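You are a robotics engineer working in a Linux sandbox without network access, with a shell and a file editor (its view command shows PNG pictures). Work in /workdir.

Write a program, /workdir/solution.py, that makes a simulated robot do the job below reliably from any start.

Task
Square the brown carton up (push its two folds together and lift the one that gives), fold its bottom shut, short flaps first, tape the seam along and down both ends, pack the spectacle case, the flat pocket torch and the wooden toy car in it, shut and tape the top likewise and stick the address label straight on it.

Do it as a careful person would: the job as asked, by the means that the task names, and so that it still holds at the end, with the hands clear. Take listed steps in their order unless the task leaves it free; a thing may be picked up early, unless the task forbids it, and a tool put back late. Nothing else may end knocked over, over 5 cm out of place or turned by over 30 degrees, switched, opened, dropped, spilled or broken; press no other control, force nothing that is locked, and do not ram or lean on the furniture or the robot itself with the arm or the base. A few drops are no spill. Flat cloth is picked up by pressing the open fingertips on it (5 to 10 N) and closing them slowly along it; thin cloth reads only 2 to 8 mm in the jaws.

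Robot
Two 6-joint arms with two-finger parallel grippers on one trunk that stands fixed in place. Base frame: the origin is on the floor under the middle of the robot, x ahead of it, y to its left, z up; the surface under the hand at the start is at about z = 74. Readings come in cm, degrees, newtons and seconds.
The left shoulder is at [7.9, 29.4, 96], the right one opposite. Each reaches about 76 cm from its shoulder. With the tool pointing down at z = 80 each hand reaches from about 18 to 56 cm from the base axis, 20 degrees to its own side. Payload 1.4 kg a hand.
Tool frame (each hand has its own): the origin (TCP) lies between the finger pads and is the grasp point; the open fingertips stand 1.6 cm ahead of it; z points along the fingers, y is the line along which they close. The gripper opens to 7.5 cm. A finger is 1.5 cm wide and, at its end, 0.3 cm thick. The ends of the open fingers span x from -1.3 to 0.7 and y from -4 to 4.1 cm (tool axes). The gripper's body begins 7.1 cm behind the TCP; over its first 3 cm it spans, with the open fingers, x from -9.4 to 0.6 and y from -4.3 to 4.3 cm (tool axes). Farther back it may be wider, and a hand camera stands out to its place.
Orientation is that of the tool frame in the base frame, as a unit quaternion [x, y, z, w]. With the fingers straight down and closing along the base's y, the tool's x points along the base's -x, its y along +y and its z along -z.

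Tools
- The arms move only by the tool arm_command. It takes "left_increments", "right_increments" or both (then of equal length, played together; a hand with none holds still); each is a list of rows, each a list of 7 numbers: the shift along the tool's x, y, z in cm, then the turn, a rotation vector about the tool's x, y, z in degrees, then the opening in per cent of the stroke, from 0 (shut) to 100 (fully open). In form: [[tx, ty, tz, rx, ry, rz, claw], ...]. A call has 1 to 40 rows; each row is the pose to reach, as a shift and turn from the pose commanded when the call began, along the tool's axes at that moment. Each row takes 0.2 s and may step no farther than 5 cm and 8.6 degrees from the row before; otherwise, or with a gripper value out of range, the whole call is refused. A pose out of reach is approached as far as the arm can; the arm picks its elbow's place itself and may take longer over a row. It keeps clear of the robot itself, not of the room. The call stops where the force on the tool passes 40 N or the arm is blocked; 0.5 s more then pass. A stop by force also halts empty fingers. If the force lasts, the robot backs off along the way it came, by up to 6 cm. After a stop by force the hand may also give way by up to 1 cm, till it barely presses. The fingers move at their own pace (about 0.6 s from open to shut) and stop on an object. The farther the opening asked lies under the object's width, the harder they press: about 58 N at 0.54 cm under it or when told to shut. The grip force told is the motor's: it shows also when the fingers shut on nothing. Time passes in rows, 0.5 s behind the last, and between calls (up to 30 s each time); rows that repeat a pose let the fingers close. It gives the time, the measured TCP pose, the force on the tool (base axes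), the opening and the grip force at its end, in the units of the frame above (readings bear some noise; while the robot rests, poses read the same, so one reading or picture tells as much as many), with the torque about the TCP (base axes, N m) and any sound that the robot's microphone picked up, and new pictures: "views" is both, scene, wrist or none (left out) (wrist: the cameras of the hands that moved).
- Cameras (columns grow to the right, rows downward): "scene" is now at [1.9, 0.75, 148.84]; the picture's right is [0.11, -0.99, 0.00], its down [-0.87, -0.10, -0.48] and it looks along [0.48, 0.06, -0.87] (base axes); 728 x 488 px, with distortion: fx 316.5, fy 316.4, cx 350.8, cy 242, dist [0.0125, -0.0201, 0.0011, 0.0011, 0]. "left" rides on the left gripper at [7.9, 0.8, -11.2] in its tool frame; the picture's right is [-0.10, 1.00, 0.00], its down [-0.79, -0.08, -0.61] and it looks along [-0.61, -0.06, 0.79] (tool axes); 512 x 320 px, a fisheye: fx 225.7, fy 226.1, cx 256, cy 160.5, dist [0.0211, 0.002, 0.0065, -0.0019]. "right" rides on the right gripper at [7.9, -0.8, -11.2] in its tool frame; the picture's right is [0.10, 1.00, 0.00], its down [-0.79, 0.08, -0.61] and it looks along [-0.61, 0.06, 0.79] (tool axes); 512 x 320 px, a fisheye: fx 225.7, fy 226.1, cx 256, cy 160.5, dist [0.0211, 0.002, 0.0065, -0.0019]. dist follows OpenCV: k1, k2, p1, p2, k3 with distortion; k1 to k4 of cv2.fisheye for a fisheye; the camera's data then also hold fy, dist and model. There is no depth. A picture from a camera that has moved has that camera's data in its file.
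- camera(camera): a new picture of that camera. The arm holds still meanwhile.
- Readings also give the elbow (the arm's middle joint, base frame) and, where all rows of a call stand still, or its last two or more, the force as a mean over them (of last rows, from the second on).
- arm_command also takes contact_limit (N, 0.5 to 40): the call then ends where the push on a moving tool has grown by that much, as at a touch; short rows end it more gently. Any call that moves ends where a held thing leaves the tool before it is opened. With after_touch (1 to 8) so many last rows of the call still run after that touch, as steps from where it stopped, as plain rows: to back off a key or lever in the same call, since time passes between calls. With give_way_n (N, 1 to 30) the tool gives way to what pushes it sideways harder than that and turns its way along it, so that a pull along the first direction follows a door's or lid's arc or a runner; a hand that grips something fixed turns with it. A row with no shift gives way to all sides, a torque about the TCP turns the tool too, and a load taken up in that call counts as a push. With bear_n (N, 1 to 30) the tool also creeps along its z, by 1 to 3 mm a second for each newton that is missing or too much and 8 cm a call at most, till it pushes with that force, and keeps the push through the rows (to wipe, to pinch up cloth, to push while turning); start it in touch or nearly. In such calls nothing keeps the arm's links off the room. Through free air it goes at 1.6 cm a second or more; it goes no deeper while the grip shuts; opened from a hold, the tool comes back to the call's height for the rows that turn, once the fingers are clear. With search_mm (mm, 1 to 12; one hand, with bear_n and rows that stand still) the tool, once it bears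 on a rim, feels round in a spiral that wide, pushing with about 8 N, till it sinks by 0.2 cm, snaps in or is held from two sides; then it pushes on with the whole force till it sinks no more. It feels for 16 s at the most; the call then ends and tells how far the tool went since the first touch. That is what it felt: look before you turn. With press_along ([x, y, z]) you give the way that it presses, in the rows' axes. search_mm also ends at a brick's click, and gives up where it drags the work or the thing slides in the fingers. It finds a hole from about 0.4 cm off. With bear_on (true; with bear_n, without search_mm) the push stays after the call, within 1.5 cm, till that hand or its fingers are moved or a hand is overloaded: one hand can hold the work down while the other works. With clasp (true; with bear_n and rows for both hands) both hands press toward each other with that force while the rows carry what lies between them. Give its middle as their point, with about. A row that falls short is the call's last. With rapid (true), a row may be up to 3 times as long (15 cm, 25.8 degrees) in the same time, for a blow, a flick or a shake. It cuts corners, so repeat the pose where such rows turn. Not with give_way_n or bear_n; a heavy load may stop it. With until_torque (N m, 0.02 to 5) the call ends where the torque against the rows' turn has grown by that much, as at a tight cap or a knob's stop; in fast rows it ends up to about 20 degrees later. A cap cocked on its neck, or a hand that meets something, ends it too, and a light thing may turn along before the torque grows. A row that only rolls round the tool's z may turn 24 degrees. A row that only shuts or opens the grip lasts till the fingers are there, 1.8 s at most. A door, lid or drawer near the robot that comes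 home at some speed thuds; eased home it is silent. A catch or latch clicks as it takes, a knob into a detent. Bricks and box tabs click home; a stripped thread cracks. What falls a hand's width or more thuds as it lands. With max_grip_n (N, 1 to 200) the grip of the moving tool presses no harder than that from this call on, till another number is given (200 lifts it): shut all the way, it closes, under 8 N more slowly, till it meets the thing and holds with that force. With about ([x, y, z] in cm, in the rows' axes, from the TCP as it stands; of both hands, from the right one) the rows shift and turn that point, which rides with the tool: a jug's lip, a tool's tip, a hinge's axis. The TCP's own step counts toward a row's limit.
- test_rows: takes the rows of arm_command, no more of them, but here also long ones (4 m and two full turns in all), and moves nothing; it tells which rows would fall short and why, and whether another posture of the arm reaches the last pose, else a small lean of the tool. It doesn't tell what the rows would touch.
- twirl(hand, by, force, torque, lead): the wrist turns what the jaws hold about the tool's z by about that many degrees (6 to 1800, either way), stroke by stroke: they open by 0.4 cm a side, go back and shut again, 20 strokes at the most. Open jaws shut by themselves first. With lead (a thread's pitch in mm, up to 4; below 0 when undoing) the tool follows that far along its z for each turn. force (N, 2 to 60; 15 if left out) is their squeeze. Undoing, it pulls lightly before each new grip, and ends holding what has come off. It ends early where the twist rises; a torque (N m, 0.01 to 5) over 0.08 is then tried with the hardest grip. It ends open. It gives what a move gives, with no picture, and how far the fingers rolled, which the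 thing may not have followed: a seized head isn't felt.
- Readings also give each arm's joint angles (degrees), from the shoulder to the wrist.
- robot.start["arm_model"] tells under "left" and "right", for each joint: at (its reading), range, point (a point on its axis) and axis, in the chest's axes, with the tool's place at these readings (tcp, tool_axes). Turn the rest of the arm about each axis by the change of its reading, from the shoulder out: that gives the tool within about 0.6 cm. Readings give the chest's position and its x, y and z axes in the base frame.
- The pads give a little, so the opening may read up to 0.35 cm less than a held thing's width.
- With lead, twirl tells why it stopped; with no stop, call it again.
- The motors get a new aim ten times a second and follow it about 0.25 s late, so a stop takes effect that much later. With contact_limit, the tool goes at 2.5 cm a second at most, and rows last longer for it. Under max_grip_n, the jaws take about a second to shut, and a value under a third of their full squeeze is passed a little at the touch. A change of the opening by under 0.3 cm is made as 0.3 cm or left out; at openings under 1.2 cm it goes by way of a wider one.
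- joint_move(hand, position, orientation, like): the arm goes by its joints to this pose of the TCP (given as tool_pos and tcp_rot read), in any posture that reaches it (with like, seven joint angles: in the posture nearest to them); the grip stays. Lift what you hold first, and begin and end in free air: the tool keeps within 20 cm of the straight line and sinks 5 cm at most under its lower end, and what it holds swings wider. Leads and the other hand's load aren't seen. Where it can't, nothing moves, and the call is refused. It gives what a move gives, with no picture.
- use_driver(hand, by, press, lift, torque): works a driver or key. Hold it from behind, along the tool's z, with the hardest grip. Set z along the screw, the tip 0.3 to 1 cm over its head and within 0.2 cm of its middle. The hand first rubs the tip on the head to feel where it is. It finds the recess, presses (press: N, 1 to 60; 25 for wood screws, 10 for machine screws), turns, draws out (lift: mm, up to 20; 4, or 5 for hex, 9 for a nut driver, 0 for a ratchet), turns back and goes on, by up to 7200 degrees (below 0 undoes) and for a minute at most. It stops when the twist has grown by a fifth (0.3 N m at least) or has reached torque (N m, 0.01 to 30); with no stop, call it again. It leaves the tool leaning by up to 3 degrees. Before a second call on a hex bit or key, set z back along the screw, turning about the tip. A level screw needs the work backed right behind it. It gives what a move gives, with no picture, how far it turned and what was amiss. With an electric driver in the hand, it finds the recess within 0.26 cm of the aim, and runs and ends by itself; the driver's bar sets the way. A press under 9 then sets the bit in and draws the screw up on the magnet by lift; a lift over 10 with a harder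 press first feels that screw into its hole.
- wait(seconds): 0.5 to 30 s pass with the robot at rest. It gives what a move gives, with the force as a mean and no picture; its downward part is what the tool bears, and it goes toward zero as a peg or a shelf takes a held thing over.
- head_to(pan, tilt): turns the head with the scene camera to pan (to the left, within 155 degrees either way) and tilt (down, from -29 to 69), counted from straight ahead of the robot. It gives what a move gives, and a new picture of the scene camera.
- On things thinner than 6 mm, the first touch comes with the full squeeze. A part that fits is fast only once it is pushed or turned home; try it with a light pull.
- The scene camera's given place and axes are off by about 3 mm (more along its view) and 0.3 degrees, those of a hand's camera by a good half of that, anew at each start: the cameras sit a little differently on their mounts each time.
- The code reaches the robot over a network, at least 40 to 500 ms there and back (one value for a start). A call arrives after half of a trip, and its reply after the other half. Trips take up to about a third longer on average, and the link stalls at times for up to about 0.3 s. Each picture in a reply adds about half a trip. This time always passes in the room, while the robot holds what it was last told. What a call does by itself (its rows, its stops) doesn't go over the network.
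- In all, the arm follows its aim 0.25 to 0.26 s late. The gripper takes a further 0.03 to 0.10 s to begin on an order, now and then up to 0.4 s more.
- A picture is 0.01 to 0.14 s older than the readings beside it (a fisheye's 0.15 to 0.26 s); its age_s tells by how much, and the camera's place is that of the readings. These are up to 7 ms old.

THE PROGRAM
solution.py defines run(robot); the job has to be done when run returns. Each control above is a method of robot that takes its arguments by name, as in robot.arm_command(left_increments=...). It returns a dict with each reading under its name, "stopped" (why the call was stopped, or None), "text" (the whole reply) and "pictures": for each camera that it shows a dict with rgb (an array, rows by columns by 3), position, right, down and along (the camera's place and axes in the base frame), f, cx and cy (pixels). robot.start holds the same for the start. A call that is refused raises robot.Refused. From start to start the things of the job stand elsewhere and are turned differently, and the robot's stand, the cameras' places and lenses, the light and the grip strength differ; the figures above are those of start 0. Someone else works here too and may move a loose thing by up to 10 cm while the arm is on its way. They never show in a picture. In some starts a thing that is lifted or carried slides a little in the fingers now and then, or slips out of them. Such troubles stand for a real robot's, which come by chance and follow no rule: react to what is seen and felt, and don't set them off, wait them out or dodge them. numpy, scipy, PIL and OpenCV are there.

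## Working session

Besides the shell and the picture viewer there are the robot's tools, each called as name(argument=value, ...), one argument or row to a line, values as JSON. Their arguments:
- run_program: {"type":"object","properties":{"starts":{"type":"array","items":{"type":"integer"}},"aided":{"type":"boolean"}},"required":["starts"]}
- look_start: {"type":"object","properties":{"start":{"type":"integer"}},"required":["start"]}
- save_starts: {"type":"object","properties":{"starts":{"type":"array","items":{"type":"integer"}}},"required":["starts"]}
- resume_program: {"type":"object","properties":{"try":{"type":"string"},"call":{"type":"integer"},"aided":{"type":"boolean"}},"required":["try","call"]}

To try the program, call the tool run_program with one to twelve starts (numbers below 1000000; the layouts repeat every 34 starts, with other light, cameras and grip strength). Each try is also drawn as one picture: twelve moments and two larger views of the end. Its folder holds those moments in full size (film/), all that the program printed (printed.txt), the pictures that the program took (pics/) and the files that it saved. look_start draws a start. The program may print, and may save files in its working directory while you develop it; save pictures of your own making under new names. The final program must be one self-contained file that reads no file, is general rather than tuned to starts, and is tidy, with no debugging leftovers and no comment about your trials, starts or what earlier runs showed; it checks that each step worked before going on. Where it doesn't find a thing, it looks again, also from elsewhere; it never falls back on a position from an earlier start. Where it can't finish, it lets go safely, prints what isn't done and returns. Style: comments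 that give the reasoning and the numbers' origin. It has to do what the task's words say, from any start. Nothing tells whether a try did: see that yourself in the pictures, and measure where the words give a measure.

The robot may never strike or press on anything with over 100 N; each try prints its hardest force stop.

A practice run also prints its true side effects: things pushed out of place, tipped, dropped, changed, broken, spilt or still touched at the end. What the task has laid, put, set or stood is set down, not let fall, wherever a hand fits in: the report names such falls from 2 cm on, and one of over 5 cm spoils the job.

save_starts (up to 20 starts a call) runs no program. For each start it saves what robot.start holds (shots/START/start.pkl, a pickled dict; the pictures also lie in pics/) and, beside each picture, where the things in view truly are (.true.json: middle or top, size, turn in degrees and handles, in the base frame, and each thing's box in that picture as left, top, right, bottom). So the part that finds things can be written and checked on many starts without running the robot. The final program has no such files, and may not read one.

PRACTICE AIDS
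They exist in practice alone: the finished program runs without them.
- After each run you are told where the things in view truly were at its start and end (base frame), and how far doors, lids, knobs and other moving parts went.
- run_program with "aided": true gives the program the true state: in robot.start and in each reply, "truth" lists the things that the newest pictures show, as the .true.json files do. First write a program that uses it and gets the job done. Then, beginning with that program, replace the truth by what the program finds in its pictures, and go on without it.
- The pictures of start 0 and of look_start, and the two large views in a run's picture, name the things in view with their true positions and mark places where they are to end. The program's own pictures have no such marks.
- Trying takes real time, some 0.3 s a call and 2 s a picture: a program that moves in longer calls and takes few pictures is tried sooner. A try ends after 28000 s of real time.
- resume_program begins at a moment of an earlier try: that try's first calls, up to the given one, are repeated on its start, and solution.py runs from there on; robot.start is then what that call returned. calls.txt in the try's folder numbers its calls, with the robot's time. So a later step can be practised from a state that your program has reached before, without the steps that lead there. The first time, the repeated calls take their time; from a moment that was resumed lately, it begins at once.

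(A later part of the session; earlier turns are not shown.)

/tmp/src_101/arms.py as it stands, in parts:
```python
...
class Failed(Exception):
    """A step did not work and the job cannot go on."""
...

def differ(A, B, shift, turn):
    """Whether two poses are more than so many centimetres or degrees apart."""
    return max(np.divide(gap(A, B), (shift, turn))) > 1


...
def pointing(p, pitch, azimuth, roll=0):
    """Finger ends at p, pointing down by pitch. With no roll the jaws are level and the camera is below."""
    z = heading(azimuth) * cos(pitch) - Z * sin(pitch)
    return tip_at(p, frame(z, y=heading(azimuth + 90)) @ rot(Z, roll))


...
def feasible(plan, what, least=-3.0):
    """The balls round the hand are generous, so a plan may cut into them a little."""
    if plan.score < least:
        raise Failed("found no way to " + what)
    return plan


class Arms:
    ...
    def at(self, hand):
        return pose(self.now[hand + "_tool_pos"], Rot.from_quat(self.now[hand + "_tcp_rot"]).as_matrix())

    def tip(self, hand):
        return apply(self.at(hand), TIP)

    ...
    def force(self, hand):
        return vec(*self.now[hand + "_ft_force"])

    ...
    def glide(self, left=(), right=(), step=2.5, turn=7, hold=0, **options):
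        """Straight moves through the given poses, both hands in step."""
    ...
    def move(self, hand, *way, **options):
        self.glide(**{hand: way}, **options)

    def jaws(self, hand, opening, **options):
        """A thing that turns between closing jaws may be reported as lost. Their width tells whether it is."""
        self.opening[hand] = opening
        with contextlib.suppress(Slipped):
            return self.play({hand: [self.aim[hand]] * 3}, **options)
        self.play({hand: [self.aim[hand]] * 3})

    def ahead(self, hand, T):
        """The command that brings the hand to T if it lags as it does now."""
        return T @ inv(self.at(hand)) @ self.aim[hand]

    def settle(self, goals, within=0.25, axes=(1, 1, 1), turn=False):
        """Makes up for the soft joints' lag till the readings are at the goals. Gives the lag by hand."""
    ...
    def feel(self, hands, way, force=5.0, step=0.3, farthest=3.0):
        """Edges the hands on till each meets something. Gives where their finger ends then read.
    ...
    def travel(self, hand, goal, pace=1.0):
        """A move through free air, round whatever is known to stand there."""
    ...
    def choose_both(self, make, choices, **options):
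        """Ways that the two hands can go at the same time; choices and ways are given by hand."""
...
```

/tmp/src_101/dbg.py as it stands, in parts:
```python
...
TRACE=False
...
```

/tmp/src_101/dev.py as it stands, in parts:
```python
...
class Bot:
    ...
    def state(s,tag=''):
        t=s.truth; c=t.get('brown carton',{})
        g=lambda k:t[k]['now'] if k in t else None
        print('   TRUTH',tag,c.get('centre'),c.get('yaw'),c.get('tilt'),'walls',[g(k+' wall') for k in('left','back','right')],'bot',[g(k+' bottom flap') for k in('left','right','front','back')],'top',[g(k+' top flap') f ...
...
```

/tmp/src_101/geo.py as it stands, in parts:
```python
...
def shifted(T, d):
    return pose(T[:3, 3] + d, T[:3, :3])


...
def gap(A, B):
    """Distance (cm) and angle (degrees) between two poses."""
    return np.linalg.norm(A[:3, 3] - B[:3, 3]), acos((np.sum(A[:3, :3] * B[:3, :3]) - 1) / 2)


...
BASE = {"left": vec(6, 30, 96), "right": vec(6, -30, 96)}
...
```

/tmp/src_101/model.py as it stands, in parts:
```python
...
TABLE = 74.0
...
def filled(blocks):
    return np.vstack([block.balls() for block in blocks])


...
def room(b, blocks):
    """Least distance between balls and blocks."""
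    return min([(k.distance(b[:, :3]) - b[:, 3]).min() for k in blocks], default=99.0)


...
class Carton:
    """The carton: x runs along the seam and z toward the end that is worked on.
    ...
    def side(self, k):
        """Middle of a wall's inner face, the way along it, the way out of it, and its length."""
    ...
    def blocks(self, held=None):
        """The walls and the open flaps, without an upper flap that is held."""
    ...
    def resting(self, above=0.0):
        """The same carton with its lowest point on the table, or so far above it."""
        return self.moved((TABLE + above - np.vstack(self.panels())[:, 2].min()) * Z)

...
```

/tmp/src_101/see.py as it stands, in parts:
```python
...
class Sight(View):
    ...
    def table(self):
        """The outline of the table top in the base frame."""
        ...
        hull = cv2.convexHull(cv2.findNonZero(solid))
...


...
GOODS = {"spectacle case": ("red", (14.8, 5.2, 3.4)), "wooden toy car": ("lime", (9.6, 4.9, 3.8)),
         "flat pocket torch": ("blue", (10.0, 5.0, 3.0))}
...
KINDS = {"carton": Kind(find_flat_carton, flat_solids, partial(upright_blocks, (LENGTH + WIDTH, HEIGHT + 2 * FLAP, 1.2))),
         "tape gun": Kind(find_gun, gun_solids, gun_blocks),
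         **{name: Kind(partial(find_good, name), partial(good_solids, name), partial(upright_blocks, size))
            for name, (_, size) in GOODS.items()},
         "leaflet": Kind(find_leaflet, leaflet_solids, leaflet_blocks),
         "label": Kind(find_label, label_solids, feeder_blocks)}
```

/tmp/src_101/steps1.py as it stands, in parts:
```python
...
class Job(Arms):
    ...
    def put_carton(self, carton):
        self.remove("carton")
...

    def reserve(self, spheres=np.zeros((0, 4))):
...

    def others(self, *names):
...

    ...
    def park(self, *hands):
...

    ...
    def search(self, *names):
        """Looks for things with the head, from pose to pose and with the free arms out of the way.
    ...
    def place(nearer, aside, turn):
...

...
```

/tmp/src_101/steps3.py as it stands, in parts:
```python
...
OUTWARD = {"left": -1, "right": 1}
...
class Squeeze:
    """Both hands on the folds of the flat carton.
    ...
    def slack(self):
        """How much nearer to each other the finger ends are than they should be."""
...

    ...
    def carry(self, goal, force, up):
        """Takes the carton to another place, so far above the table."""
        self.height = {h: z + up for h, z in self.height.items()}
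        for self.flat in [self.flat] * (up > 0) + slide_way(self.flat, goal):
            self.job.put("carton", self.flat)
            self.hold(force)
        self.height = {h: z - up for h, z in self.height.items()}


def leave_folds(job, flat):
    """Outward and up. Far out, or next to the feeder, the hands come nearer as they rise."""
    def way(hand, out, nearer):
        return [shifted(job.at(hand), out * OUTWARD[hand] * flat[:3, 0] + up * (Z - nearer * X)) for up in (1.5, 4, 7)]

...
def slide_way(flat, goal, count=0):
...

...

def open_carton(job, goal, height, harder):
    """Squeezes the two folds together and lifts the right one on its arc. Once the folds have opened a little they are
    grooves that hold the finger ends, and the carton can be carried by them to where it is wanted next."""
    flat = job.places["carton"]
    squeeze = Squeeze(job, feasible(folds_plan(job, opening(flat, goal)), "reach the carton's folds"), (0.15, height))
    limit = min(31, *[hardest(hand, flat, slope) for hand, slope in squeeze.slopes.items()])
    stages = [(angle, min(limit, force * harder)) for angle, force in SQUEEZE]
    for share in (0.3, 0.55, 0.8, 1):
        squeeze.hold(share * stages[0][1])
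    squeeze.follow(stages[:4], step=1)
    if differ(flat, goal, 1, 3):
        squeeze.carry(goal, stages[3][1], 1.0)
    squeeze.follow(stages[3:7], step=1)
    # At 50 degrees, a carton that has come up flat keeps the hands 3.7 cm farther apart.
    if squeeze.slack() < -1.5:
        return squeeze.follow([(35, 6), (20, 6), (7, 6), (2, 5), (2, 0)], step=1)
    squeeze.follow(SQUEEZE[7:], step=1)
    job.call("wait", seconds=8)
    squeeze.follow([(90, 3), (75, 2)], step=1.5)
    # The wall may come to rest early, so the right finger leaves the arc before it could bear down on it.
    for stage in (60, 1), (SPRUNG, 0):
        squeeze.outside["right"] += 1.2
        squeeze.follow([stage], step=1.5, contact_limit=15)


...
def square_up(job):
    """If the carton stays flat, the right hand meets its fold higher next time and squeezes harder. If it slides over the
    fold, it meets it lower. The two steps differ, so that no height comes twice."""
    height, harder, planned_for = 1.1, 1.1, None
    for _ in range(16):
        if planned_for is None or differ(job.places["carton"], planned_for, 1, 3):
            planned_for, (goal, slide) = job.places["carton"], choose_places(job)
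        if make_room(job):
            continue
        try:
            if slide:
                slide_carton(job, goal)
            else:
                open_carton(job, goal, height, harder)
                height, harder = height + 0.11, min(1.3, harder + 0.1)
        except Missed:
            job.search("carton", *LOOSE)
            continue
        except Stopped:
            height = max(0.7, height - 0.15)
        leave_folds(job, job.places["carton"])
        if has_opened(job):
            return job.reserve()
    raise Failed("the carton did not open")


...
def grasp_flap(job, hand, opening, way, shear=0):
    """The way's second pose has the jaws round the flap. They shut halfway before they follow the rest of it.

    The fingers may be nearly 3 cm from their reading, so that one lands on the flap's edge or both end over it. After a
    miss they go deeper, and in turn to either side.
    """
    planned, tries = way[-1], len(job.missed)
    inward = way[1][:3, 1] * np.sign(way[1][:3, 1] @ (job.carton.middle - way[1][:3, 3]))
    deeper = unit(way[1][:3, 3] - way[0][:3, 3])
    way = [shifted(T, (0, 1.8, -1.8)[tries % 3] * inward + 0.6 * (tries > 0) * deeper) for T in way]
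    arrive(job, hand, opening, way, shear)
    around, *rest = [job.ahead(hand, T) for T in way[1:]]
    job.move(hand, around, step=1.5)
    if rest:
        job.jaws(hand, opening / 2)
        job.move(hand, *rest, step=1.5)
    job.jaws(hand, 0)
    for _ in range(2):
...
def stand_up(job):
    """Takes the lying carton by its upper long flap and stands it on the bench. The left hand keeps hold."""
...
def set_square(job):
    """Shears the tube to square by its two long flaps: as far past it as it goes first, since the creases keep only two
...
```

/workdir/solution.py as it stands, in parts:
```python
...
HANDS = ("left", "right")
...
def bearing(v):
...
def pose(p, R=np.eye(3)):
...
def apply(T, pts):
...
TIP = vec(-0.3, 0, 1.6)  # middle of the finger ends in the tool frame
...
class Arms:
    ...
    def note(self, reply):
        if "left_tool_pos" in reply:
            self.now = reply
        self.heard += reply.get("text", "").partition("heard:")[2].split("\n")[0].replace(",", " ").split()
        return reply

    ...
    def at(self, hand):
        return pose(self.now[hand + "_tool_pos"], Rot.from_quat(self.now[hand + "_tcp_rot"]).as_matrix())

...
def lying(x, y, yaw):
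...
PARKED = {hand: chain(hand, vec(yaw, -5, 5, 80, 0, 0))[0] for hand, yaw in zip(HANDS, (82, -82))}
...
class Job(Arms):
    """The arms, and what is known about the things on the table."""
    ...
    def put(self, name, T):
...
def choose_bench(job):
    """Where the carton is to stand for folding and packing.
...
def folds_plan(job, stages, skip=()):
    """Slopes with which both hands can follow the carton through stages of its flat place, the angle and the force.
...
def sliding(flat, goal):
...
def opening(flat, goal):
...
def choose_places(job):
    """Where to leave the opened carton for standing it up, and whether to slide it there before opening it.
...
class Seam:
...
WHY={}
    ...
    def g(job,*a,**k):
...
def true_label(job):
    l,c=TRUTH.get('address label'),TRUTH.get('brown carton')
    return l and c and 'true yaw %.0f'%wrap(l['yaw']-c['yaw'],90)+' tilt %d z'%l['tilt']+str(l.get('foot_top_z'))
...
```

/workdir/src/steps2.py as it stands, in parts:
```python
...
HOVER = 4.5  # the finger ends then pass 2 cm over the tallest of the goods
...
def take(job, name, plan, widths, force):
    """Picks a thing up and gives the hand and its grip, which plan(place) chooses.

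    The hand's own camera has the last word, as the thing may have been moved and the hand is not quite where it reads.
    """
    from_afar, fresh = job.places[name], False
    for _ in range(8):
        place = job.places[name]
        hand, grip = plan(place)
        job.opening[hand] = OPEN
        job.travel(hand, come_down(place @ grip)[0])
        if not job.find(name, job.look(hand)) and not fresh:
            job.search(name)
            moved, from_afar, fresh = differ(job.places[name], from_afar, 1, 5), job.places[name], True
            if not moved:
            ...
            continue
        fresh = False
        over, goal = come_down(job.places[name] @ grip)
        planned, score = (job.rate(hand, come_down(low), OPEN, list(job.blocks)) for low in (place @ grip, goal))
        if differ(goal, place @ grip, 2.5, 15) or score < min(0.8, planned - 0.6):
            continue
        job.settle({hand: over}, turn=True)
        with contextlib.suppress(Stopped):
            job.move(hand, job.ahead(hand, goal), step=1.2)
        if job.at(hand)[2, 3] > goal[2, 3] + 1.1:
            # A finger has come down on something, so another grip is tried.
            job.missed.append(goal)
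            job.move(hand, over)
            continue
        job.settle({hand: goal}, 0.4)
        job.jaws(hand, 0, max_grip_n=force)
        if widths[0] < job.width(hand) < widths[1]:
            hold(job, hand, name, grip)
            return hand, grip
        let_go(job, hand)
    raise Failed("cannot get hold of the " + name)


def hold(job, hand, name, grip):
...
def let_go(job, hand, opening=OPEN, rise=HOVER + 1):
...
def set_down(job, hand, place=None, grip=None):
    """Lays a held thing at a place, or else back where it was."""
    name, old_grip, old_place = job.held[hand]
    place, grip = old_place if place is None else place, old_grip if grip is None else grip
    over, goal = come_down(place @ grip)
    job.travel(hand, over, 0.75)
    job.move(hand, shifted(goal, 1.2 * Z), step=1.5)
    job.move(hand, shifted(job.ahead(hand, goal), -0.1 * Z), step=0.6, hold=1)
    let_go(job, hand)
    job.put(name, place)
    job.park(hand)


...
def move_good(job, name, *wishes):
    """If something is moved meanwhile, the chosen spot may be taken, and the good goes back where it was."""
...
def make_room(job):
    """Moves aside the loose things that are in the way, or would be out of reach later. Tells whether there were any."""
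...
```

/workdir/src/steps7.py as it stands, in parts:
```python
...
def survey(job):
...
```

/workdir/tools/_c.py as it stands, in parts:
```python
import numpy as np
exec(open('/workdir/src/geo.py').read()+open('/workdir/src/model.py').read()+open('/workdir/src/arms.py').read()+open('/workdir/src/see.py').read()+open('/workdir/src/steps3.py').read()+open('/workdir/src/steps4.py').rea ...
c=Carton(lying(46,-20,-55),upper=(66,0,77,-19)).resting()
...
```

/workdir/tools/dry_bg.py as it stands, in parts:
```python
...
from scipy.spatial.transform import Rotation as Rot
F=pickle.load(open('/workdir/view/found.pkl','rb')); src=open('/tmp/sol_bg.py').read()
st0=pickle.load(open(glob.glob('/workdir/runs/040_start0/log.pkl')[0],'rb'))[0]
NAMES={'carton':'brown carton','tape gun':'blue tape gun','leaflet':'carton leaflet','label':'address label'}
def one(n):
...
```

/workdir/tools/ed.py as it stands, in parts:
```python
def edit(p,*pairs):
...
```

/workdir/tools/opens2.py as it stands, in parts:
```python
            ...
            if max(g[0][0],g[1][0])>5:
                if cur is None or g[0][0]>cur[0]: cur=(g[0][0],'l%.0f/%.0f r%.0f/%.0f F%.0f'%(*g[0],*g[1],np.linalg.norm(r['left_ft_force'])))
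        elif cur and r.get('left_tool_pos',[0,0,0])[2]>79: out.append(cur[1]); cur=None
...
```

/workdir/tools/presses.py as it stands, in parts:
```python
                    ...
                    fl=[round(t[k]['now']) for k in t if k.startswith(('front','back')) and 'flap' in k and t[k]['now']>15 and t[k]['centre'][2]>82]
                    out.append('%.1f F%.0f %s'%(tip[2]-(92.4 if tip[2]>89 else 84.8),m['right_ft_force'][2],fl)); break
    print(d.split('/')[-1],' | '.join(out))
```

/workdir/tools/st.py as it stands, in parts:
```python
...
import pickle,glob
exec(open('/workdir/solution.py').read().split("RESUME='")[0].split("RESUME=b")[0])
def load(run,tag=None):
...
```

```bash
cd /workdir; for s in 275 277 281; do echo "--- $s"; cut -c1-190 runs/102_start$s/printed.txt | head -150; done
```

```text
--- 275
   TRUTH  [47.0, -17.0, 74.2] -90.0 0 walls - - - bot - - - - top - - - -
== survey #4 t7 cpu1
  plan 0.9 move the flat pocket torch () left [40. -3.]
#5 t15 l [54.2  8.3 82.8] e [ 0.  -0.   0.3] 0 F [-5.  4.  0.] w 7.5  
#7 t16 l [53.4  9.2 82.2] e [0.1 0.1 0.1] 0 F [-3.  1.  0.] w 7.5  
#8 t17 l [53.4  9.2 82.3] e [ 0.2  0.1 -0. ] 0 F [ 1. -0. -0.] w 7.5  
#9 t18 l [53.7  9.  77.3] e [-0.   0.   0.2] 0 F [-3.  2.  1.] w 7.5  
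#10 t22 l [53.7  9.1 77.6] e [0.  0.1 0.4] 1 F [-2.  0.  3.] w 0.0  
#11 t24 l [53.7  9.  77.3] e [-0.   0.   0.1] 0 F [ 1. -1. -0.] w 7.47  
#12 t25 l [53.7  8.9 82.5] e [-0.  -0.1 -0.2] 1 F [-1. -0. -1.] w 7.47  
  plan 1.3 move the flat pocket torch () left [40. -3.]
#13 t32 l [53.9  9.2 81.2] e [-0.   0.1  0. ] 1 F [-3.  1.  0.] w 7.47  
  plan -0.7 move the flat pocket torch () left [40. -3.]
#16 t42 l [55.8  8.7 82.5] e [ 0.  -0.   0.1] 0 F [ 4. -2. -0.] w 7.47  
#18 t43 l [55.5  9.1 82.2] e [-0.   0.  -0.2] 0 F [ 6. -4. -0.] w 7.47  
#19 t45 l [56.1  8.8 77.5] e [-0.  -0.1  0.3] 0 F [0. 0. 1.] w 7.47  
#20 t46 l [55.9  9.  77. ] e [-0.3 -0.1  0.1] 0 F [ 1. -1. -1.] w 7.47  
#21 t50 l [56.2  9.2 77.5] e [0.1 0.1 0.7] 1 F [-3. -0.  6.] w 0.0  
#22 t51 l [56.   9.1 77.1] e [-0.1 -0.   0.2] 0 F [-1.  1.  0.] w 7.47  
#23 t52 l [56.1  9.2 82.2] e [-0.1  0.  -0.2] 0 F [ 3. -2. -0.] w 7.47  
  plan -0.4 move the flat pocket torch () left [40. -3.]
#24 t53 l [55.4  9.2 82.4] e [-0.   0.1 -0. ] 1 F [ 4. -2. -0.] w 7.47  
  plan -1.7 move the flat pocket torch () left [40. -3.]
#27 t63 l [58.   8.7 82.5] e [-0.  -0.   0.1] 1 F [-4.  1. -0.] w 7.47  
#29 t64 l [58.4  8.7 82.5] e [0.  0.  0.2] 1 F [-4.  1. -0.] w 7.47  
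#30 t67 l [58.3  8.5 81.8] e [-0.6 -0.1  4.9] 1 F [ 1. -0.  8.] w 7.47 stopped in row 5 (left hand): the force on the tool passed its limit at 47 N (the readings stopped in row 5 (left hand)
#31 t68 l [58.2  8.6 82.1] e [-0.1 -0.1 -0.4] 0 F [1. 0. 2.] w 7.47  
  plan -1.7 move the flat pocket torch () left [40. -3.]
#32 t68 l [58.2  8.6 82.1] e [-0.1 -0.1 -0.4] 0 F [-0. -0.  1.] w 7.47  
#34 t70 l [58.1  8.6 82.2] e [-0.2  0.1 -0.5] 1 F [-2.  1. -0.] w 7.47  
#35 t70 l [58.   8.4 82.4] e [-0.4  0.1 -0.5] 1 F [-4.  1.  0.] w 7.47  
#36 t73 l [58.   8.4 82. ] e [-1.1  0.2  4.3] 2 F [-2.  1.  6.] w 7.47 stopped in row 5 (left hand): the force on the tool passed its limit at 50 N (the readings stopped in row 5 (left hand)
#37 t74 l [57.9  8.5 82.2] e [-0.3  0.1 -0.2] 1 F [-4.  0.  0.] w 7.47  
  plan -1.7 move the flat pocket torch () left [40. -3.]
#38 t75 l [57.9  8.5 82.2] e [-0.3  0.1 -0.2] 1 F [-2.  1.  0.] w 7.47  
#40 t76 l [58.1  8.5 82.3] e [-0.4  0.2 -0.4] 2 F [-2.  2.  0.] w 7.47  
#41 t78 l [58.   8.6 81.9] e [-1.1  0.4  4.4] 2 F [-1.  1.  8.] w 7.47 stopped in row 5 (left hand): the force on the tool passed its limit at 54 N (the readings stopped in row 5 (left hand)
#42 t79 l [57.8  8.6 82.1] e [-0.3  0.2 -0.3] 1 F [-6.  2.  0.] w 7.47  
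  plan -1.7 move the flat pocket torch () left [40. -3.]
#43 t80 l [57.8  8.6 82.1] e [-0.3  0.2 -0.3] 1 F [-3.  1.  1.] w 7.47  
#45 t81 l [57.9  8.5 82.1] e [-0.6  0.2 -0.6] 2 F [-2. -0.  1.] w 7.47  
#46 t82 l [58.4  8.5 82.8] e [-0.3  0.3 -0.3] 1 F [-3.  2. -0.] w 7.47  
#47 t82 l [58.1  8.4 82.3] e [-0.4  0.3 -0.4] 2 F [ 1. -1. -0.] w 7.47  
#48 t85 l [58.1  8.4 81.9] e [-1.   0.4  4.4] 2 F [-1.  0.  7.] w 7.47 stopped in row 5 (left hand): the force on the tool passed its limit at 51 N (the readings stopped in row 5 (left hand)
#49 t86 l [57.8  8.5 82.1] e [-0.3  0.1 -0.3] 1 F [-5.  2.  0.] w 7.47  
FAILED cannot get hold of the flat pocket torch
                                                                                                                                                                                              
--- 277
== survey #4 t8 cpu1
  plan 1.4 move the spectacle case () left [55. 12.]
  plan 1.4 move the spectacle case () left [55. 12.]
  plan 1.4 move the spectacle case () left [55. 12.]
  plan 1.4 move the spectacle case () left [55. 12.]
  plan 1.4 move the spectacle case () left [55. 12.]
   TRUTH  [51.8, -16.7, 74.2] -87.0 0 walls - - - bot - - - - top - - - -
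== moved spectacle case #30 t63 cpu9
  plan 1.9 move the wooden toy car () left [40.  6.]
   TRUTH  [51.8, -16.7, 74.2] -87.0 0 walls - - - bot - - - - top - - - -
== moved wooden toy car #48 t92 cpu10
   draw right -0.5630466407452168 (-1, 57, -14, 8, np.float64(0.4)) -0.26624480666836425
   drawn 5.14 [73.  -2.1 76.5] [72.8 -2.1 77.2] [1.5 1.1 1.9]
  plan 0.2 move the flat pocket torch () right [46. 18.]
  plan 0.2 move the flat pocket torch () right [46. 18.]
   TRUTH  [49.9, -17.2, 74.2] -78.0 0 walls - - - bot - - - - top - - - -
== moved flat pocket torch #79 t161 cpu11
  plan 1.1 reach the carton's folds ((28, 20, 0, 0), (20, 40, 0, 0)) l wooden toy car@1=2.1 r tape gun@1=3.3
   seen [ 50.5 -19.8  80.8] -98 53 moved [0.3 1.5] err [ 0.1  0.1 -0. ] 0 true shear [52.7] tilt 0
   TRUTH  [51.1, -15.2, 74.2] -98.0 0 walls 53 127 - bot 0 0 0 0 top 0 - 0 0
== square_up #129 t246 cpu22
  plan 0.5 stand the carton up (25, 7, -60, 7) l own@0=2.0
#132 t261 l [ 35.  -15.3  87.1] e [-0.1 -0.  -0.3] 1 F [-0.  1.  2.] w 7.46  
#133 t262 l [ 35.  -15.3  87.1] e [-0.1 -0.  -0.3] 1 F [-0.  1.  1.] w 7.46  
   seen [ 50.4 -19.8  80.8] -98 53 moved [-0.  0.] err [ 0.   0.1 -0. ] 0 true shear [52.7] tilt 0
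#135 t264 l [ 40.1 -16.   87.8] e [ 0.1 -0.1  0.2] 0 F [-1.  1.  1.] w 7.46  
#136 t265 l [ 40.1 -16.   87.6] e [ 0.1 -0.   0. ] 0 F [-0.  0.  1.] w 3.74  
#137 t266 l [ 39.7 -16.   90.6] e [-0. -0.  0.] 0 F [ 1. -1. -2.] w 3.74  
#138 t268 l [ 39.6 -15.9  90.6] e [-0.1 -0.   0. ] 0 F [ 1. -1. -0.] w 0.0  
#139 t270 l [ 39.6 -15.9  90.5] e [-0.1  0.  -0. ] 0 F [-0.  0. -1.] w 7.49  
#140 t271 l [ 34.9 -15.2  87.2] e [-0.2  0.1 -0.2] 1 F [ 1. -2. -1.] w 7.49  
   seen [ 50.4 -19.8  80.8] -98 53 moved [ 0. -0.] err [ 0.   0.1 -0. ] 0 true shear [52.7] tilt 0
  plan 0.3 stand the carton up (15, 3, -65, 6.2) l work12/ball29@1=0.7
#142 t274 l [ 34.7 -19.   85.5] e [ 0.   0.2 -0.1] 1 F [-1.  1.  2.] w 7.49  
#143 t275 l [ 34.7 -19.   85.5] e [ 0.   0.2 -0.1] 1 F [-0.  1.  1.] w 7.49  
   seen [ 50.4 -19.8  80.8] -98 53 moved [-0.  0.] err [ 0.   0.1 -0. ] 0 true shear [52.7] tilt 0
#145 t277 l [ 39.9 -20.   85.9] e [0.1 0.1 0.1] 0 F [-1.  1.  1.] w 7.49  
#146 t279 l [ 39.9 -20.   85.6] e [ 0.1  0.1 -0.1] 0 F [-1.  0.  1.] w 3.78  
#147 t280 l [ 39.6 -20.1  87.2] e [ 0.2  0.  -0.1] 0 F [ 1. -1. -2.] w 3.78  
#148 t281 l [ 39.6 -20.   87.1] e [ 0.2  0.1 -0.2] 0 F [ 1.  0. -1.] w 0.0  
#149 t283 l [ 39.5 -20.   87.2] e [ 0.1  0.1 -0.1] 0 F [ 0.  0. -1.] w 7.49  
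#150 t284 l [ 34.6 -19.2  85.3] e [-0.  -0.  -0.3] 1 F [ 0. -1. -2.] w 7.49  
   seen [ 50.5 -19.8  80.8] -98 53 moved [ 0. -0.] err [ 0.   0.1 -0. ] 0 true shear [52.5] tilt 0
  plan 0.0 stand the carton up (15, 5, -60, 6.2) l work12/ball29@1=0.5
#152 t288 l [ 35.9 -17.5  89.1] e [ 0.  -0.  -0.1] 1 F [ 1. -2. -2.] w 7.49  
#153 t289 l [ 35.9 -17.5  89.1] e [ 0.  -0.  -0.1] 1 F [ 0. -1. -2.] w 7.49  
   seen [ 50.4 -19.8  80.7] -98 53 moved [-0.  0.] err [ 0.   0.2 -0. ] 0 true shear [52.5] tilt 0
#155 t291 l [ 41.1 -18.2  89.4] e [ 0.  -0.   0.2] 1 F [-2.  2.  1.] w 7.49  
#156 t292 l [ 41.1 -18.3  89.4] e [ 0.1 -0.1  0.2] 0 F [1. 1. 1.] w 3.78  
#157 t293 l [ 40.8 -18.2  90.8] e [ 0.1 -0.1  0. ] 0 F [ 1. -2. -2.] w 3.78  
#158 t295 l [ 40.7 -18.1  90.7] e [ 0.1 -0.  -0.1] 0 F [ 0. -0. -1.] w 0.0  
#159 t297 l [ 40.7 -18.1  90.7] e [ 0.1  0.  -0.1] 0 F [ 0. -0. -0.] w 7.49  
#160 t298 l [ 35.9 -17.5  88.8] e [ 0.1 -0.1 -0.3] 1 F [ 2. -2. -1.] w 7.49  
   seen [ 50.5 -19.8  80.8] -98 53 moved [ 0. -0.] err [ 0.   0.2 -0. ] 0 true shear [52.5] tilt 0
  plan -0.0 stand the carton up (25, 4, -60, 6.2) l reach@9=0.6
#162 t301 l [ 35.4 -18.3  87.4] e [0.2 0.1 0.1] 1 F [-1.  1. -1.] w 7.49  
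#163 t302 l [ 35.4 -18.3  87.4] e [0.1 0.1 0.1] 1 F [ 0.  2. -0.] w 7.49  
   seen [ 50.4 -19.8  80.8] -98 54 moved [-0.  0.] err [-0.   0.1 -0. ] 0 true shear [52.5] tilt 0
#165 t304 l [ 40.8 -19.3  87.5] e [0.  0.  0.3] 1 F [-1.  1.  2.] w 7.49  
#166 t306 l [ 40.7 -19.3  87.3] e [-0.   0.   0.1] 0 F [-0.  0. -0.] w 3.81  
#167 t307 l [ 40.3 -19.3  89.8] e [ 0. -0. -0.] 0 F [ 1. -1. -1.] w 3.81  
#168 t308 l [ 40.3 -19.2  89.7] e [-0.   0.1 -0.2] 0 F [ 1. -1. -1.] w 0.0  
#169 t310 l [ 40.3 -19.2  89.7] e [ 0.   0.1 -0.1] 0 F [-0. -0.  0.] w 7.49  
#170 t312 l [ 35.3 -18.5  87.1] e [ 0.  -0.  -0.2] 0 F [ 1. -1. -2.] w 7.49  
   seen [ 50.9 -20.   80.7] -97 52 moved [ 0.5 -0.3] err [-0.   0.3 -0. ] 0 true shear [51.3] tilt 0
  plan -0.5 stand the carton up (35, 7, -60, 7) l reach@9=2.2
#172 t315 l [ 31.  -15.7  88.6] e [-0.  -0.2 -0.1] 1 F [ 1. -2. -1.] w 7.49  
#173 t317 l [ 37.  -16.2  88.8] e [-0.   0.   0.2] 0 F [-1.  2.  1.] w 7.49  
   seen [ 50.9 -20.   80.6] -97 51 moved [0. 0.] err [ 0.   0.3 -0. ] 0 true shear [51.3] tilt 0
#175 t319 l [ 42.2 -16.9  88.4] e [0. 0. 0.] 1 F [-2.  2.  2.] w 7.49  
#176 t320 l [ 42.3 -16.9  88.5] e [0.1 0.  0.1] 1 F [-1.  2.  1.] w 3.78  
#177 t322 l [ 42.2 -16.9  92.3] e [-0.   0.  -0.1] 0 F [-0.  1. -1.] w 3.78  
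#178 t323 l [ 42.2 -16.9  92.2] e [-0.   0.  -0.2] 0 F [-1. -0. -1.] w 0.0  
#179 t325 l [ 42.2 -16.9  92.3] e [ 0.   0.  -0.1] 0 F [ 0.  0. -0.] w 7.46  
#180 t327 l [ 37.1 -16.3  88.4] e [ 0.  -0.1 -0.2] 0 F [ 2. -1. -1.] w 7.46  
   seen [ 50.9 -20.   80.6] -97 52 moved [ 0. -0.] err [ 0.1  0.3 -0. ] 0 true shear [51.3] tilt 0
FAILED cannot get hold of a flap
                                                                                                                                                                                              
--- 281
   TRUTH  [34.7, -10.1, 74.2] -88.0 0 walls - - - bot - - - - top - - - -
== survey #4 t9 cpu1
  plan 1.7 lay the tape gun ready (46, -60, 30) r q5=102@0=3.0
  plan 1.5 move the tape gun (0, 20, -21, 1, 0, 0) r reach@2=4.4
   TRUTH  [34.7, -10.1, 74.2] -88.0 0 walls - - - bot - - - - top - - - -
== moved tape gun #17 t62 cpu46
  plan -0.5 reach the carton's folds ((28, 40, 0, 0), (36, 0, 0, 0)) l own@1=0.1 r own@5=1.3
     lvl 41 8 ang 2 slack 3.9 l z3.74 F[-0.  1.  1.] r z4.05 F[-2.  2.  1.]
   seen [ 35.  -20.8  74.7] -87 3 moved [ 0.5 -3.1] err [-0.4 -0.2 -0. ] 0 true shear [2.0] tilt 0
  plan 1.8 lay the tape gun ready (48, -62, 30) r reach@2=2.9
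  plan 1.5 move the tape gun (0, 20, -21, 1, 0, 0) r reach@2=1.6
   TRUTH  [35.1, -12.6, 74.2] -87.0 0 walls - - - bot - 0 - 0 top - - - -
== moved tape gun #59 t156 cpu93
  plan -0.4 reach the carton's folds ((28, 40, 0, 0), (36, 0, 0, 0)) l own@1=0.2 r own@5=1.3
     lvl 82 8 ang 2 slack 0.2 l z2.21 F[ 0.  6. -1.] r z2.41 F[-1. -6.  1.]
     lvl 83 15 ang 2 slack 0.6 l z2.28 F[-4. 14.  4.] r z2.03 F[  2. -14.   0.]
     lvl 84 21 ang 2 slack 1.0 l z2.51 F[-2. 18. -1.] r z2.21 F[  0. -18.   0.]
     lvl 85 26 ang 2 slack 1.3 l z2.56 F[-2. 26.  2.] r z2.38 F[  3. -25.   0.]
     lvl 87 18 ang 15 slack 1.0 l z3.08 F[ 1. 13. -2.] r z6.46 F[  0. -15.   1.]
     lvl 88 18 ang 15 slack 1.1 l z3.11 F[ 1. 14. -1.] r z6.94 F[  2. -15.   4.]
     lvl 89 18 ang 15 slack 1.4 l z3.13 F[-0. 16.  0.] r z7.31 F[  2. -15.   4.]
     lvl 90 18 ang 15 slack 1.5 l z3.24 F[ 0. 16.  0.] r z7.10 F[ -2. -12.   3.]
     lvl 91 18 ang 15 slack 1.5 l z3.10 F[ 0. 15.  0.] r z6.66 F[ -3. -14.   3.]
     lvl 92 18 ang 15 slack 1.7 l z3.14 F[ 2. 15.  1.] r z6.82 F[ -3. -13.   2.]
     lvl 93 18 ang 15 slack 1.9 l z3.21 F[ 2. 15.  1.] r z6.87 F[ -4. -13.   3.]
     lvl 94 18 ang 15 slack 2.0 l z3.12 F[ 4. 13.  1.] r z6.82 F[ -4. -13.   3.]
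     lvl 95 18 ang 15 slack 2.3 l z3.20 F[ 4. 14.  0.] r z6.97 F[ -3. -10.   3.]
     lvl 96 18 ang 15 slack 2.6 l z2.88 F[ 6. 14.  0.] r z6.93 F[ -0. -10.   3.]
   seen [ 36.4 -29.5  75.5] -120 -8 moved [0.1 0.6] err [-1.1 -0.4  2.3] 4 true shear [6.7] tilt 0
  plan 0.2 reach the carton's folds ((20, 50, 0, 0), (36, 0, 0, 0)) l table@7=1.9 r own@3=1.8
     lvl 126 8 ang 2 slack 0.3 l z2.31 F[4. 8. 3.] r z2.13 F[-2. -4.  1.]
     lvl 127 15 ang 2 slack 0.9 l z2.36 F[ 5. 14.  2.] r z2.05 F[ -6. -12.   0.]
     lvl 128 21 ang 2 slack 1.4 l z2.50 F[10. 16.  0.] r z2.02 F[ -8. -15.   2.]
     lvl 129 26 ang 2 slack 1.7 l z2.49 F[ 9. 21.  4.] r z2.00 F[-10. -20.   2.]
     lvl 131 18 ang 15 slack 1.2 l z2.97 F[ 8. 12. -2.] r z6.04 F[ -4. -10.  -3.]
     lvl 132 18 ang 15 slack 1.2 l z3.26 F[ 8. 11. -3.] r z6.51 F[ -4. -10.  -2.]
     lvl 133 18 ang 15 slack 1.4 l z3.44 F[ 6. 14.  0.] r z6.86 F[ -4. -10.  -1.]
     lvl 134 18 ang 15 slack 1.5 l z3.42 F[ 8. 14.  0.] r z6.80 F[-6. -8. -0.]
   seen [ 37.  -35.7  76.6] -125 16 moved [ 0.5 -2.3] err [-0.4 -0.3 -0. ] 0 true shear [15.5] tilt 0
  plan 0.8 reach the carton's folds ((28, 40, 0, 3), (36, 0, 0, 3)) l reach@7=2.3 r own@5=1.4
     lvl 171 9 ang 2 slack 0.6 l z2.04 F[ 2. 10.  2.] r z2.62 F[-5. -6.  2.]
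     lvl 172 16 ang 2 slack 1.1 l z2.23 F[ 9. 10.  1.] r z2.50 F[ -8. -12.   5.]
     lvl 173 23 ang 2 slack 5.8 l z2.84 F[ 5. 10. -4.] r z3.97 F[-7. -3.  5.]
   seen [ 35.3 -37.5  77.6] -119 24 moved [-2.2 -1.4] err [ 0.5 -1.5 -1.6] 3 true shear [28.8] tilt 8
   TRUTH  [38.3, -29.6, 75.8] -122.0 8 walls 29 151 29 bot 0 0 1 -2 top -1 0 - 0
== square_up #176 t394 cpu183
                                                                                                                                                                                              
```

```bash
cd /workdir && ./py - <<'E'
import pickle,numpy as np
exec(open('/workdir/solution.py').read())
L=pickle.load(open('/workdir/runs/102_start281/log.pkl','rb'))
for i in list(range(94,99))+list(range(133,140)):
    r=L[i]; tips=[apply(pose(r[h+'_tool_pos'],Rot.from_quat(r[h+'_tcp_rot']).as_matrix()),TIP) for h in HANDS]
    print(i,round(r['t']),*[t.round(1) for t in tips],'d %.1f'%math.dist(*tips),r['left_ft_force'],r['right_ft_force'],r['stopped'],r['right_joint angles'], [l for l in r['text'].split('\n') if 'reach' in l or 'short' in l])
F=pickle.load(open('/workdir/view/found.pkl','rb'))[9]
st0=pickle.load(open('/workdir/runs/040_start0/log.pkl','rb'))[0]
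class R: start=st0
job=Job(R); job.aim=dict(PARKED); job.at=lambda h:PARKED[h]; job.outline=F['outline']
for n,k in {'leaflet':'carton leaflet','label':'address label'}.items(): job.put(n,F[k])
job.bench=choose_bench(job); job.put('carton',lying(37.3,-28.6,-136)); flat=job.places['carton']
for nm,st in (('open here',opening(flat,flat)),('slide',sliding(flat,lying(38,-30,-120))),('slide0',sliding(flat,flat))):
    p=folds_plan(job,st); print(nm,p.score,p.choice,[WHY.get(id(w),'--')[1] for w in (p.way or {}).values()])
import time;t=time.time(); g,s=choose_places(job); print(g[:2,3],bearing(g[:3,0]),s,time.time()-t)
E
sed -n '/^def packing_plan/,$p' src/steps5.py; grep -n "^def " src/steps5.py
```

```text
94 204 [ 43.  -13.2  77.1] [ 28.3 -42.7  80.8] d 33.2 [3.9, 13.2, 0.6] [-4.1, -12.9, 2.9] None [-49.5, 32.4, 0.0, 112.0, 54.7, 55.4, -28.4] []
95 205 [ 44.5 -15.2  77.2] [ 27.9 -43.4  81. ] d 32.9 [4.1, 14.1, 0.2] [-3.0, -10.2, 3.4] None [-53.1, 30.8, 0.0, 114.9, 51.8, 52.8, -26.8] []
96 206 [ 45.7 -16.9  76.9] [ 27.6 -43.9  80.9] d 32.7 [5.6, 14.4, 0.2] [-0.5, -9.6, 3.1] None [-56.0, 28.7, 0.0, 118.3, 47.8, 51.0, -24.2] []
97 208 [ 47.3 -14.5  83.6] [ 25.9 -46.3  87.9] d 38.6 [1.3, -1.3, -1.6] [0.2, 0.3, -1.0] None [-61.1, 23.2, 0.0, 108.4, 67.3, 52.1, -30.3] []
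10:def laid_over(carton, shift, turn=90):
16:def clasp_plan(job, shift, skip=()):
33:def rising(job, carton, floor=-99.0):
45:def choose_lying_place(job, first=True):
67:def lay_ready(job):
78:def tail_share(sight, carton):
84:def see_which(job, *guesses):
97:def lay_over(job):
114:def turn_over(job):
132:def in_carton(carton, along, across, height, tilt=0.0):
139:def packing_way(carton, across, height, tilt, ease):
156:def shows_inside(job, name):
162:def within_reach(job, name, spare, least, place):
169:def at_hand(job, name, least=0):
173:def passing_on(job, name):
178:def lies_inside(job, name):
189:def pack_good(job, name):
223:def pack(job):Traceback (most recent call last):
  File "<stdin>", line 5, in <module>
KeyError: 'left_tool_pos'
```

```bash
cd /workdir && sed -n 186,235p src/steps5.py; ./py - <<'E'
import pickle,numpy as np
exec(open('/workdir/solution.py').read())
L=pickle.load(open('/workdir/runs/102_start281/log.pkl','rb'))
for i in range(133,139):
    r=L[i]
    if 'left_tool_pos' not in r: continue
    tips=[apply(pose(r[h+'_tool_pos'],Rot.from_quat(r[h+'_tcp_rot']).as_matrix()),TIP) for h in HANDS]
    print(i,round(r['t']),*[t.round(1) for t in tips],'d %.1f'%math.dist(*tips),r['left_ft_force'],r['right_ft_force'],r['stopped'],r['right_joint angles'], [l for l in r['text'].split('\n') if 'reach' in l or 'short' in l])
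F=pickle.load(open('/workdir/view/found.pkl','rb'))[9]
st0=pickle.load(open('/workdir/runs/040_start0/log.pkl','rb'))[0]
class R: start=st0
job=Job(R); job.aim=dict(PARKED); job.at=lambda h:PARKED[h]; job.outline=F['outline']
for n,k in {'leaflet':'carton leaflet','label':'address label'}.items(): job.put(n,F[k])
job.bench=choose_bench(job); job.put('carton',lying(37.3,-28.6,-136)); flat=job.places['carton']
for nm,st in (('open here',opening(flat,flat)),('slide',sliding(flat,lying(38,-30,-120))),('slide0',sliding(flat,flat))):
    p=folds_plan(job,st); print(nm,p.score,p.choice,[WHY.get(id(w),'--')[1] for w in (p.way or {}).values()])
import time;t=time.time(); g,s=choose_places(job); print(g[:2,3],bearing(g[:3,0]),s,time.time()-t)
E
```

```text
@again_if_missed
@again_if_lost
def pack_good(job, name):
    def grip(place):
        if not within_reach(job, name, 0, -1.8, place):
            raise Missed("cannot reach the " + name)
        return "right", good_grips(job, name, place, "right", upright=True)[0].way

    if lies_inside(job, name):
        return job.packed.add(name)
    # A good comes to lie a centimetre off its spot, so less room has to do once it has been moved.
    for least in (0, -1, -1.4):
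        if not at_hand(job, name, least):
            move_good(job, name, *passing_on(job, name))
    job.park("left")
    take_good(job, name, grip)
    across, bed, tilt = PACKING[name]
    for _ in range(4):
        way = partial(packing_way, job.carton, across, bed + 1.3, tilt)
        plan = feasible(job.choose("right", way, [range(0, 31, 6)], cost=lambda ease: 0.04 * ease, enough=2.0,
                                   opening=job.width("right"), skip=["carton"]), "reach into the carton")
        job.travel("right", plan.way[0], 0.75)
        if still_there(job):
            break
    job.settle({"right": plan.way[0]}, turn=True)
    job.move("right", *[job.ahead("right", T) for T in plan.way[1:3]], step=1.5, turn=4)
    job.move("right", *[job.ahead("right", T) for T in plan.way[3:]], step=1.2, turn=4)
    job.feel(["right"], -Z, farthest=2.2)
    let_go(job, "right", job.width("right") + (1.0 if name != "wooden toy car" else 1.4), 0)
    out = in_carton(job.carton, 0.8, across, 9, tilt), in_carton(job.carton, 1.2, 0, 11), *plan.way[1::-1]
    job.move("right", *out, step=1.5, turn=4)
    if not shows_inside(job, name):
        raise Missed("the %s does not show in the carton" % name)
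    job.packed.add(name)


def pack(job):
    """Both hands reach only a small patch of the table, where the goods are passed on. What is in the way there goes
    to the left, but the car may as well go in first."""
    def packable(name):
        return at_hand(job, name) or moving_plan(job, name, *passing_on(job, name)).score > -1.5

    case, car, torch = PACKING
    for name in (case, torch, car):
        for blocking, shift_it in ((car, False), (torch, True), (car, True)):
            if name not in job.places or packable(name):
                break
            if blocking == name or blocking not in job.places:
                continue
133 289 [ 46.7 -18.6  77.4] [ 27.1 -44.6  80.9] d 32.7 [6.0, 13.8, 0.2] [-4.5, -10.0, -1.4] None [-56.0, 28.3, 0.0, 117.6, 48.3, 54.1, -22.9] []
134 291 [ 47.4 -21.5  77.4] [ 26.  -45.8  80.8] d 32.5 [7.9, 13.6, 0.5] [-6.1, -8.3, -0.5] None [-60.2, 29.3, 0.0, 117.0, 49.3, 53.5, -23.5] []
135 294 [ 48.3 -21.   76.3] [ 28.8 -43.4  86.7] d 31.4 [3.0, 10.3, 6.9] [-1.6, -4.2, 0.6] None [-51.5, 16.3, 0.0, 116.8, 53.8, 55.3, -14.2] []
136 298 [ 47.2 -21.   76. ] [ 37.4 -32.7  90.3] d 20.9 [-2.8, 3.7, -0.3] [0.1, -0.5, 0.9] None [-25.7, 8.8, 0.0, 117.4, 43.3, 55.8, 17.5] []
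137 306 [ 47.2 -21.   76. ] [ 37.4 -32.6  90.3] d 20.8 [-1.6, 2.6, 1.1] [-0.3, 0.2, 0.3] None [-25.7, 8.8, 0.0, 117.5, 43.2, 55.7, 17.5] []
138 308 [ 47.  -21.1  76.2] [ 32.6 -38.2  90.1] d 26.4 [2.5, 5.3, 6.7] [-1.4, 1.5, 0.1] None [-39.9, 9.4, 0.0, 117.1, 53.0, 54.0, 0.4] []
open here -18.625838003901535 {'left': (20, 50, 0, 0), 'right': (36, 0, 0, 0)} ['l reach@7=1.1', 'r own@3=-4.6']
slide -18.307150604772 {'left': (15, 50, 0, 0), 'right': (35, 0, 0, 0)} ['l table@2=2.5', 'r own@2=-4.4']
slide0 -18.307150604772 {'left': (15, 50, 0, 0), 'right': (35, 0, 0, 0)} ['l table@2=2.5', 'r own@2=-4.4']
[ 37.3 -28.6] -136.0 False 116.63656401634216
```

```bash
cd /workdir && python3 - <<'E'
exec(open('/workdir/tools/ed.py').read())
edit('steps2.py',
'''    from_afar, fresh = job.places[name], False
''','''    from_afar, fresh, came_empty = job.places[name], False, False
''',
'''            job.move(hand, job.ahead(hand, goal), step=1.2)
        if job.at(hand)[2, 3] > goal[2, 3] + 1.1:''','''            job.move(hand, job.ahead(hand, goal), step=1.2, **({"contact_limit": 20} if score < 0 else {}))
        if job.at(hand)[2, 3] > goal[2, 3] + 1.1:''',
'''        job.settle({hand: goal}, 0.4)
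        job.jaws(hand, 0, max_grip_n=force)
''','''        if name in GOODS and (came_empty or abs(goal[2, 1]) > 0.1):
            # The fingers may be 2 cm higher than they read. The upper one of a leaning hand would then pass over the good.
            job.feel([hand], -Z, farthest=2.7)
            job.move(hand, shifted(job.aim[hand], 0.7 * Z))
            goal[2, 3] = min(goal[2, 3], job.at(hand)[2, 3])
        job.settle({hand: goal}, 0.4)
        job.jaws(hand, 0, max_grip_n=force)
''',
'''        let_go(job, hand)
    raise Failed("cannot get hold of the " + name)''','''        let_go(job, hand)
        came_empty = True
    raise Failed("cannot get hold of the " + name)''',
'''step=0.6, hold=1)
    let_go(job, hand)
    job.put(name, place)''','''step=0.6, hold=1)
    if name in GOODS:
        job.feel([hand], -Z, farthest=1.6)
    let_go(job, hand)
    job.put(name, place)''')
edit('arms.py',
'''def differ(A, B, shift, turn):''','''class NoWay(Failed):
    """The hands cannot do a thing where it lies."""


def differ(A, B, shift, turn):''',
'''raise Failed("found no way to " + what)''','''raise NoWay("found no way to " + what)''')
edit('steps3.py',
'''    miss they go deeper, and in turn to either side.''','''    miss they go deeper step by step, and in turn to either side.''',
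'''0.6 * (tries > 0) * deeper''','''0.7 * (tries % 5) * deeper''',
'''        """Takes the carton to another place, so far above the table."""
        self.height = {h: z + up for h, z in self.height.items()}
        for self.flat in [self.flat] * (up > 0) + slide_way(self.flat, goal):
            self.job.put("carton", self.flat)
            self.hold(force)
''','''        """Takes the carton to another place, so far above the table.

        The readings' errors change with the arms' posture, and the squeeze would fade with them. They do so slowly, whereas
        a finger slides off all at once, so a small change of the slack is made up for.
        """
        self.height, slack = {h: z + up for h, z in self.height.items()}, min(self.slack(), force / 12)
        for self.flat in [self.flat] * (up > 0) + slide_way(self.flat, goal):
            self.job.put("carton", self.flat)
            self.hold(force)
            drift = np.clip(self.slack() - slack, 0, 0.5)
            self.outside = {h: outside - drift / 2 for h, outside in self.outside.items()}
''',
'''def open_carton(job, goal, height, harder):''','''def drag_carton(job, goal):
    """Where the folds are out of reach, both hands slide the flat carton by pressing on it: their pads hold better than
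    the table does."""
    flat = job.places["carton"]

    def way(hand, along, across, pitch):
        spots = [apply(T, [OUTWARD[hand] * along, across, 1.2]) for T in slide_way(flat, goal, 5)]
        poses = [pointing(p, pitch, bearing(spots[2] - BASE[hand])) for p in spots]
        return [shifted(poses[0], HOVER * Z), *poses]

    ways = feasible(job.choose_both(way, [(13, 9, 5), (0, -4, 4, 9), (90, 75, 60, 50)], opening=0, enough=2.0, skip=["carton"],
                                    cost=lambda along, across, pitch: 0.04 * (abs(across) - along + 13) + 0.005 * (90 - pitch)),
                    "drag the carton").way
    for hand in HANDS:
        job.opening[hand] = 0
        job.travel(hand, ways[hand][0])
    job.glide(**{h: [job.ahead(h, shifted(ways[h][1], 1.8 * Z))] for h in HANDS}, step=1)
    job.feel(HANDS, -Z, 8, farthest=5.2)
    job.glide(**{h: [shifted(job.aim[h], (T - ways[h][1])[:3, 3]) for T in ways[h][2:]] for h in HANDS}, step=0.7, hold=2)
    job.glide(**{h: [shifted(job.at(h), (HOVER + 1) * Z)] for h in HANDS})
    job.put("carton", goal)


def easy_place(job):
    """The nearest free place for the flat carton among those in front of the robot, where both hands reach its folds."""
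    def worth(T):
        return min(1.5, room(filled(KINDS["carton"].blocks(T)), job.others("carton"))) - gap(T, job.places["carton"])[0] / 10

    return max((lying(*place) for place in itertools.product(range(35, 48, 3), (-18, -23, -28), (-110, -100, -90))), key=worth)


def open_carton(job, goal, height, harder):''',
'''        except Stopped:
            height = max(0.7, height - 0.15)''','''        except NoWay:
            drag_carton(job, easy_place(job))
            job.search("carton")
            continue
        except Stopped:
            height = max(0.7, height - 0.15)''')
E
sed -n '/^def lying/,/^def /p' src/*.py | head; cat > src/e58.py <<'E'
def main(job):
    global TRACE; TRACE=1; KEEP['plans']=1
    survey(job); global VERBOSE
    if abs(job.places['carton'][0,3]-47)<2 and abs(job.places['carton'][1,3]+22)<4 and abs(job.places['flat pocket torch'][0,3]-54)<3:
        VERBOSE=True
        name='flat pocket torch'
        job.put_carton(Carton(job.bench,lower=None).resting())
        try: move_good(job,name,lambda place: place[0,3]<42, 0.3)
        except Failed as e: print('FAILED',e)
        return
    _h=Squeeze.level
    def level(s,force,share=1.0):
        _h(s,force,share)
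        if force: print('     lvl',len(LOG)-1,round(force),'ang',s.angle,'slack %.1f out %.1f'%(s.slack(),sum(s.outside.values())),*['%s z%.2f F%.0f'%(h[0],job.tip(h)[2]-TABLE,np.linalg.norm(job.force(h))) for h in HANDS])
    Squeeze.level=level
    try:
        if job.places['carton'][0,3]<45 and abs(job.at('left')[0,3])<99 and abs(LOG[0]['head pan, tilt'][0]-START281)>0.05:
            choose_places(job); make_room(job); job.reserve(); VERBOSE=True
            for _ in range(2):
                drag_carton(job,lying(37.3,-28.6,-136)); job.search('carton'); state('dragged'); print(job.places['carton'][:2,3],bearing(job.places['carton'][:3,0]))
            G=easy_place(job); print('easy',G[:2,3],bearing(G[:3,0])); drag_carton(job,G); job.search('carton'); state('dragged'); print(job.places['carton'][:2,3],bearing(job.places['carton'][:3,0]))
            VERBOSE=False
        square_up(job); job.park('right'); stand_up(job); set_square(job)
    except Failed as e: print('FAILED',e)
E
python3 - <<'E'
import pickle
L=pickle.load(open('/workdir/runs/102_start281/log.pkl','rb')); v=L[0]['head pan, tilt']; print(v)
s=open('/workdir/src/e58.py').read().replace('START281',str(v[0])); open('/workdir/src/e58.py','w').write(s)
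E
./build e58
```

```text
def lying(x, y, yaw):
    return pose([x, y, TABLE], rot(Z, yaw))


def grown(mask, by):
[1.8, 61.5]
```

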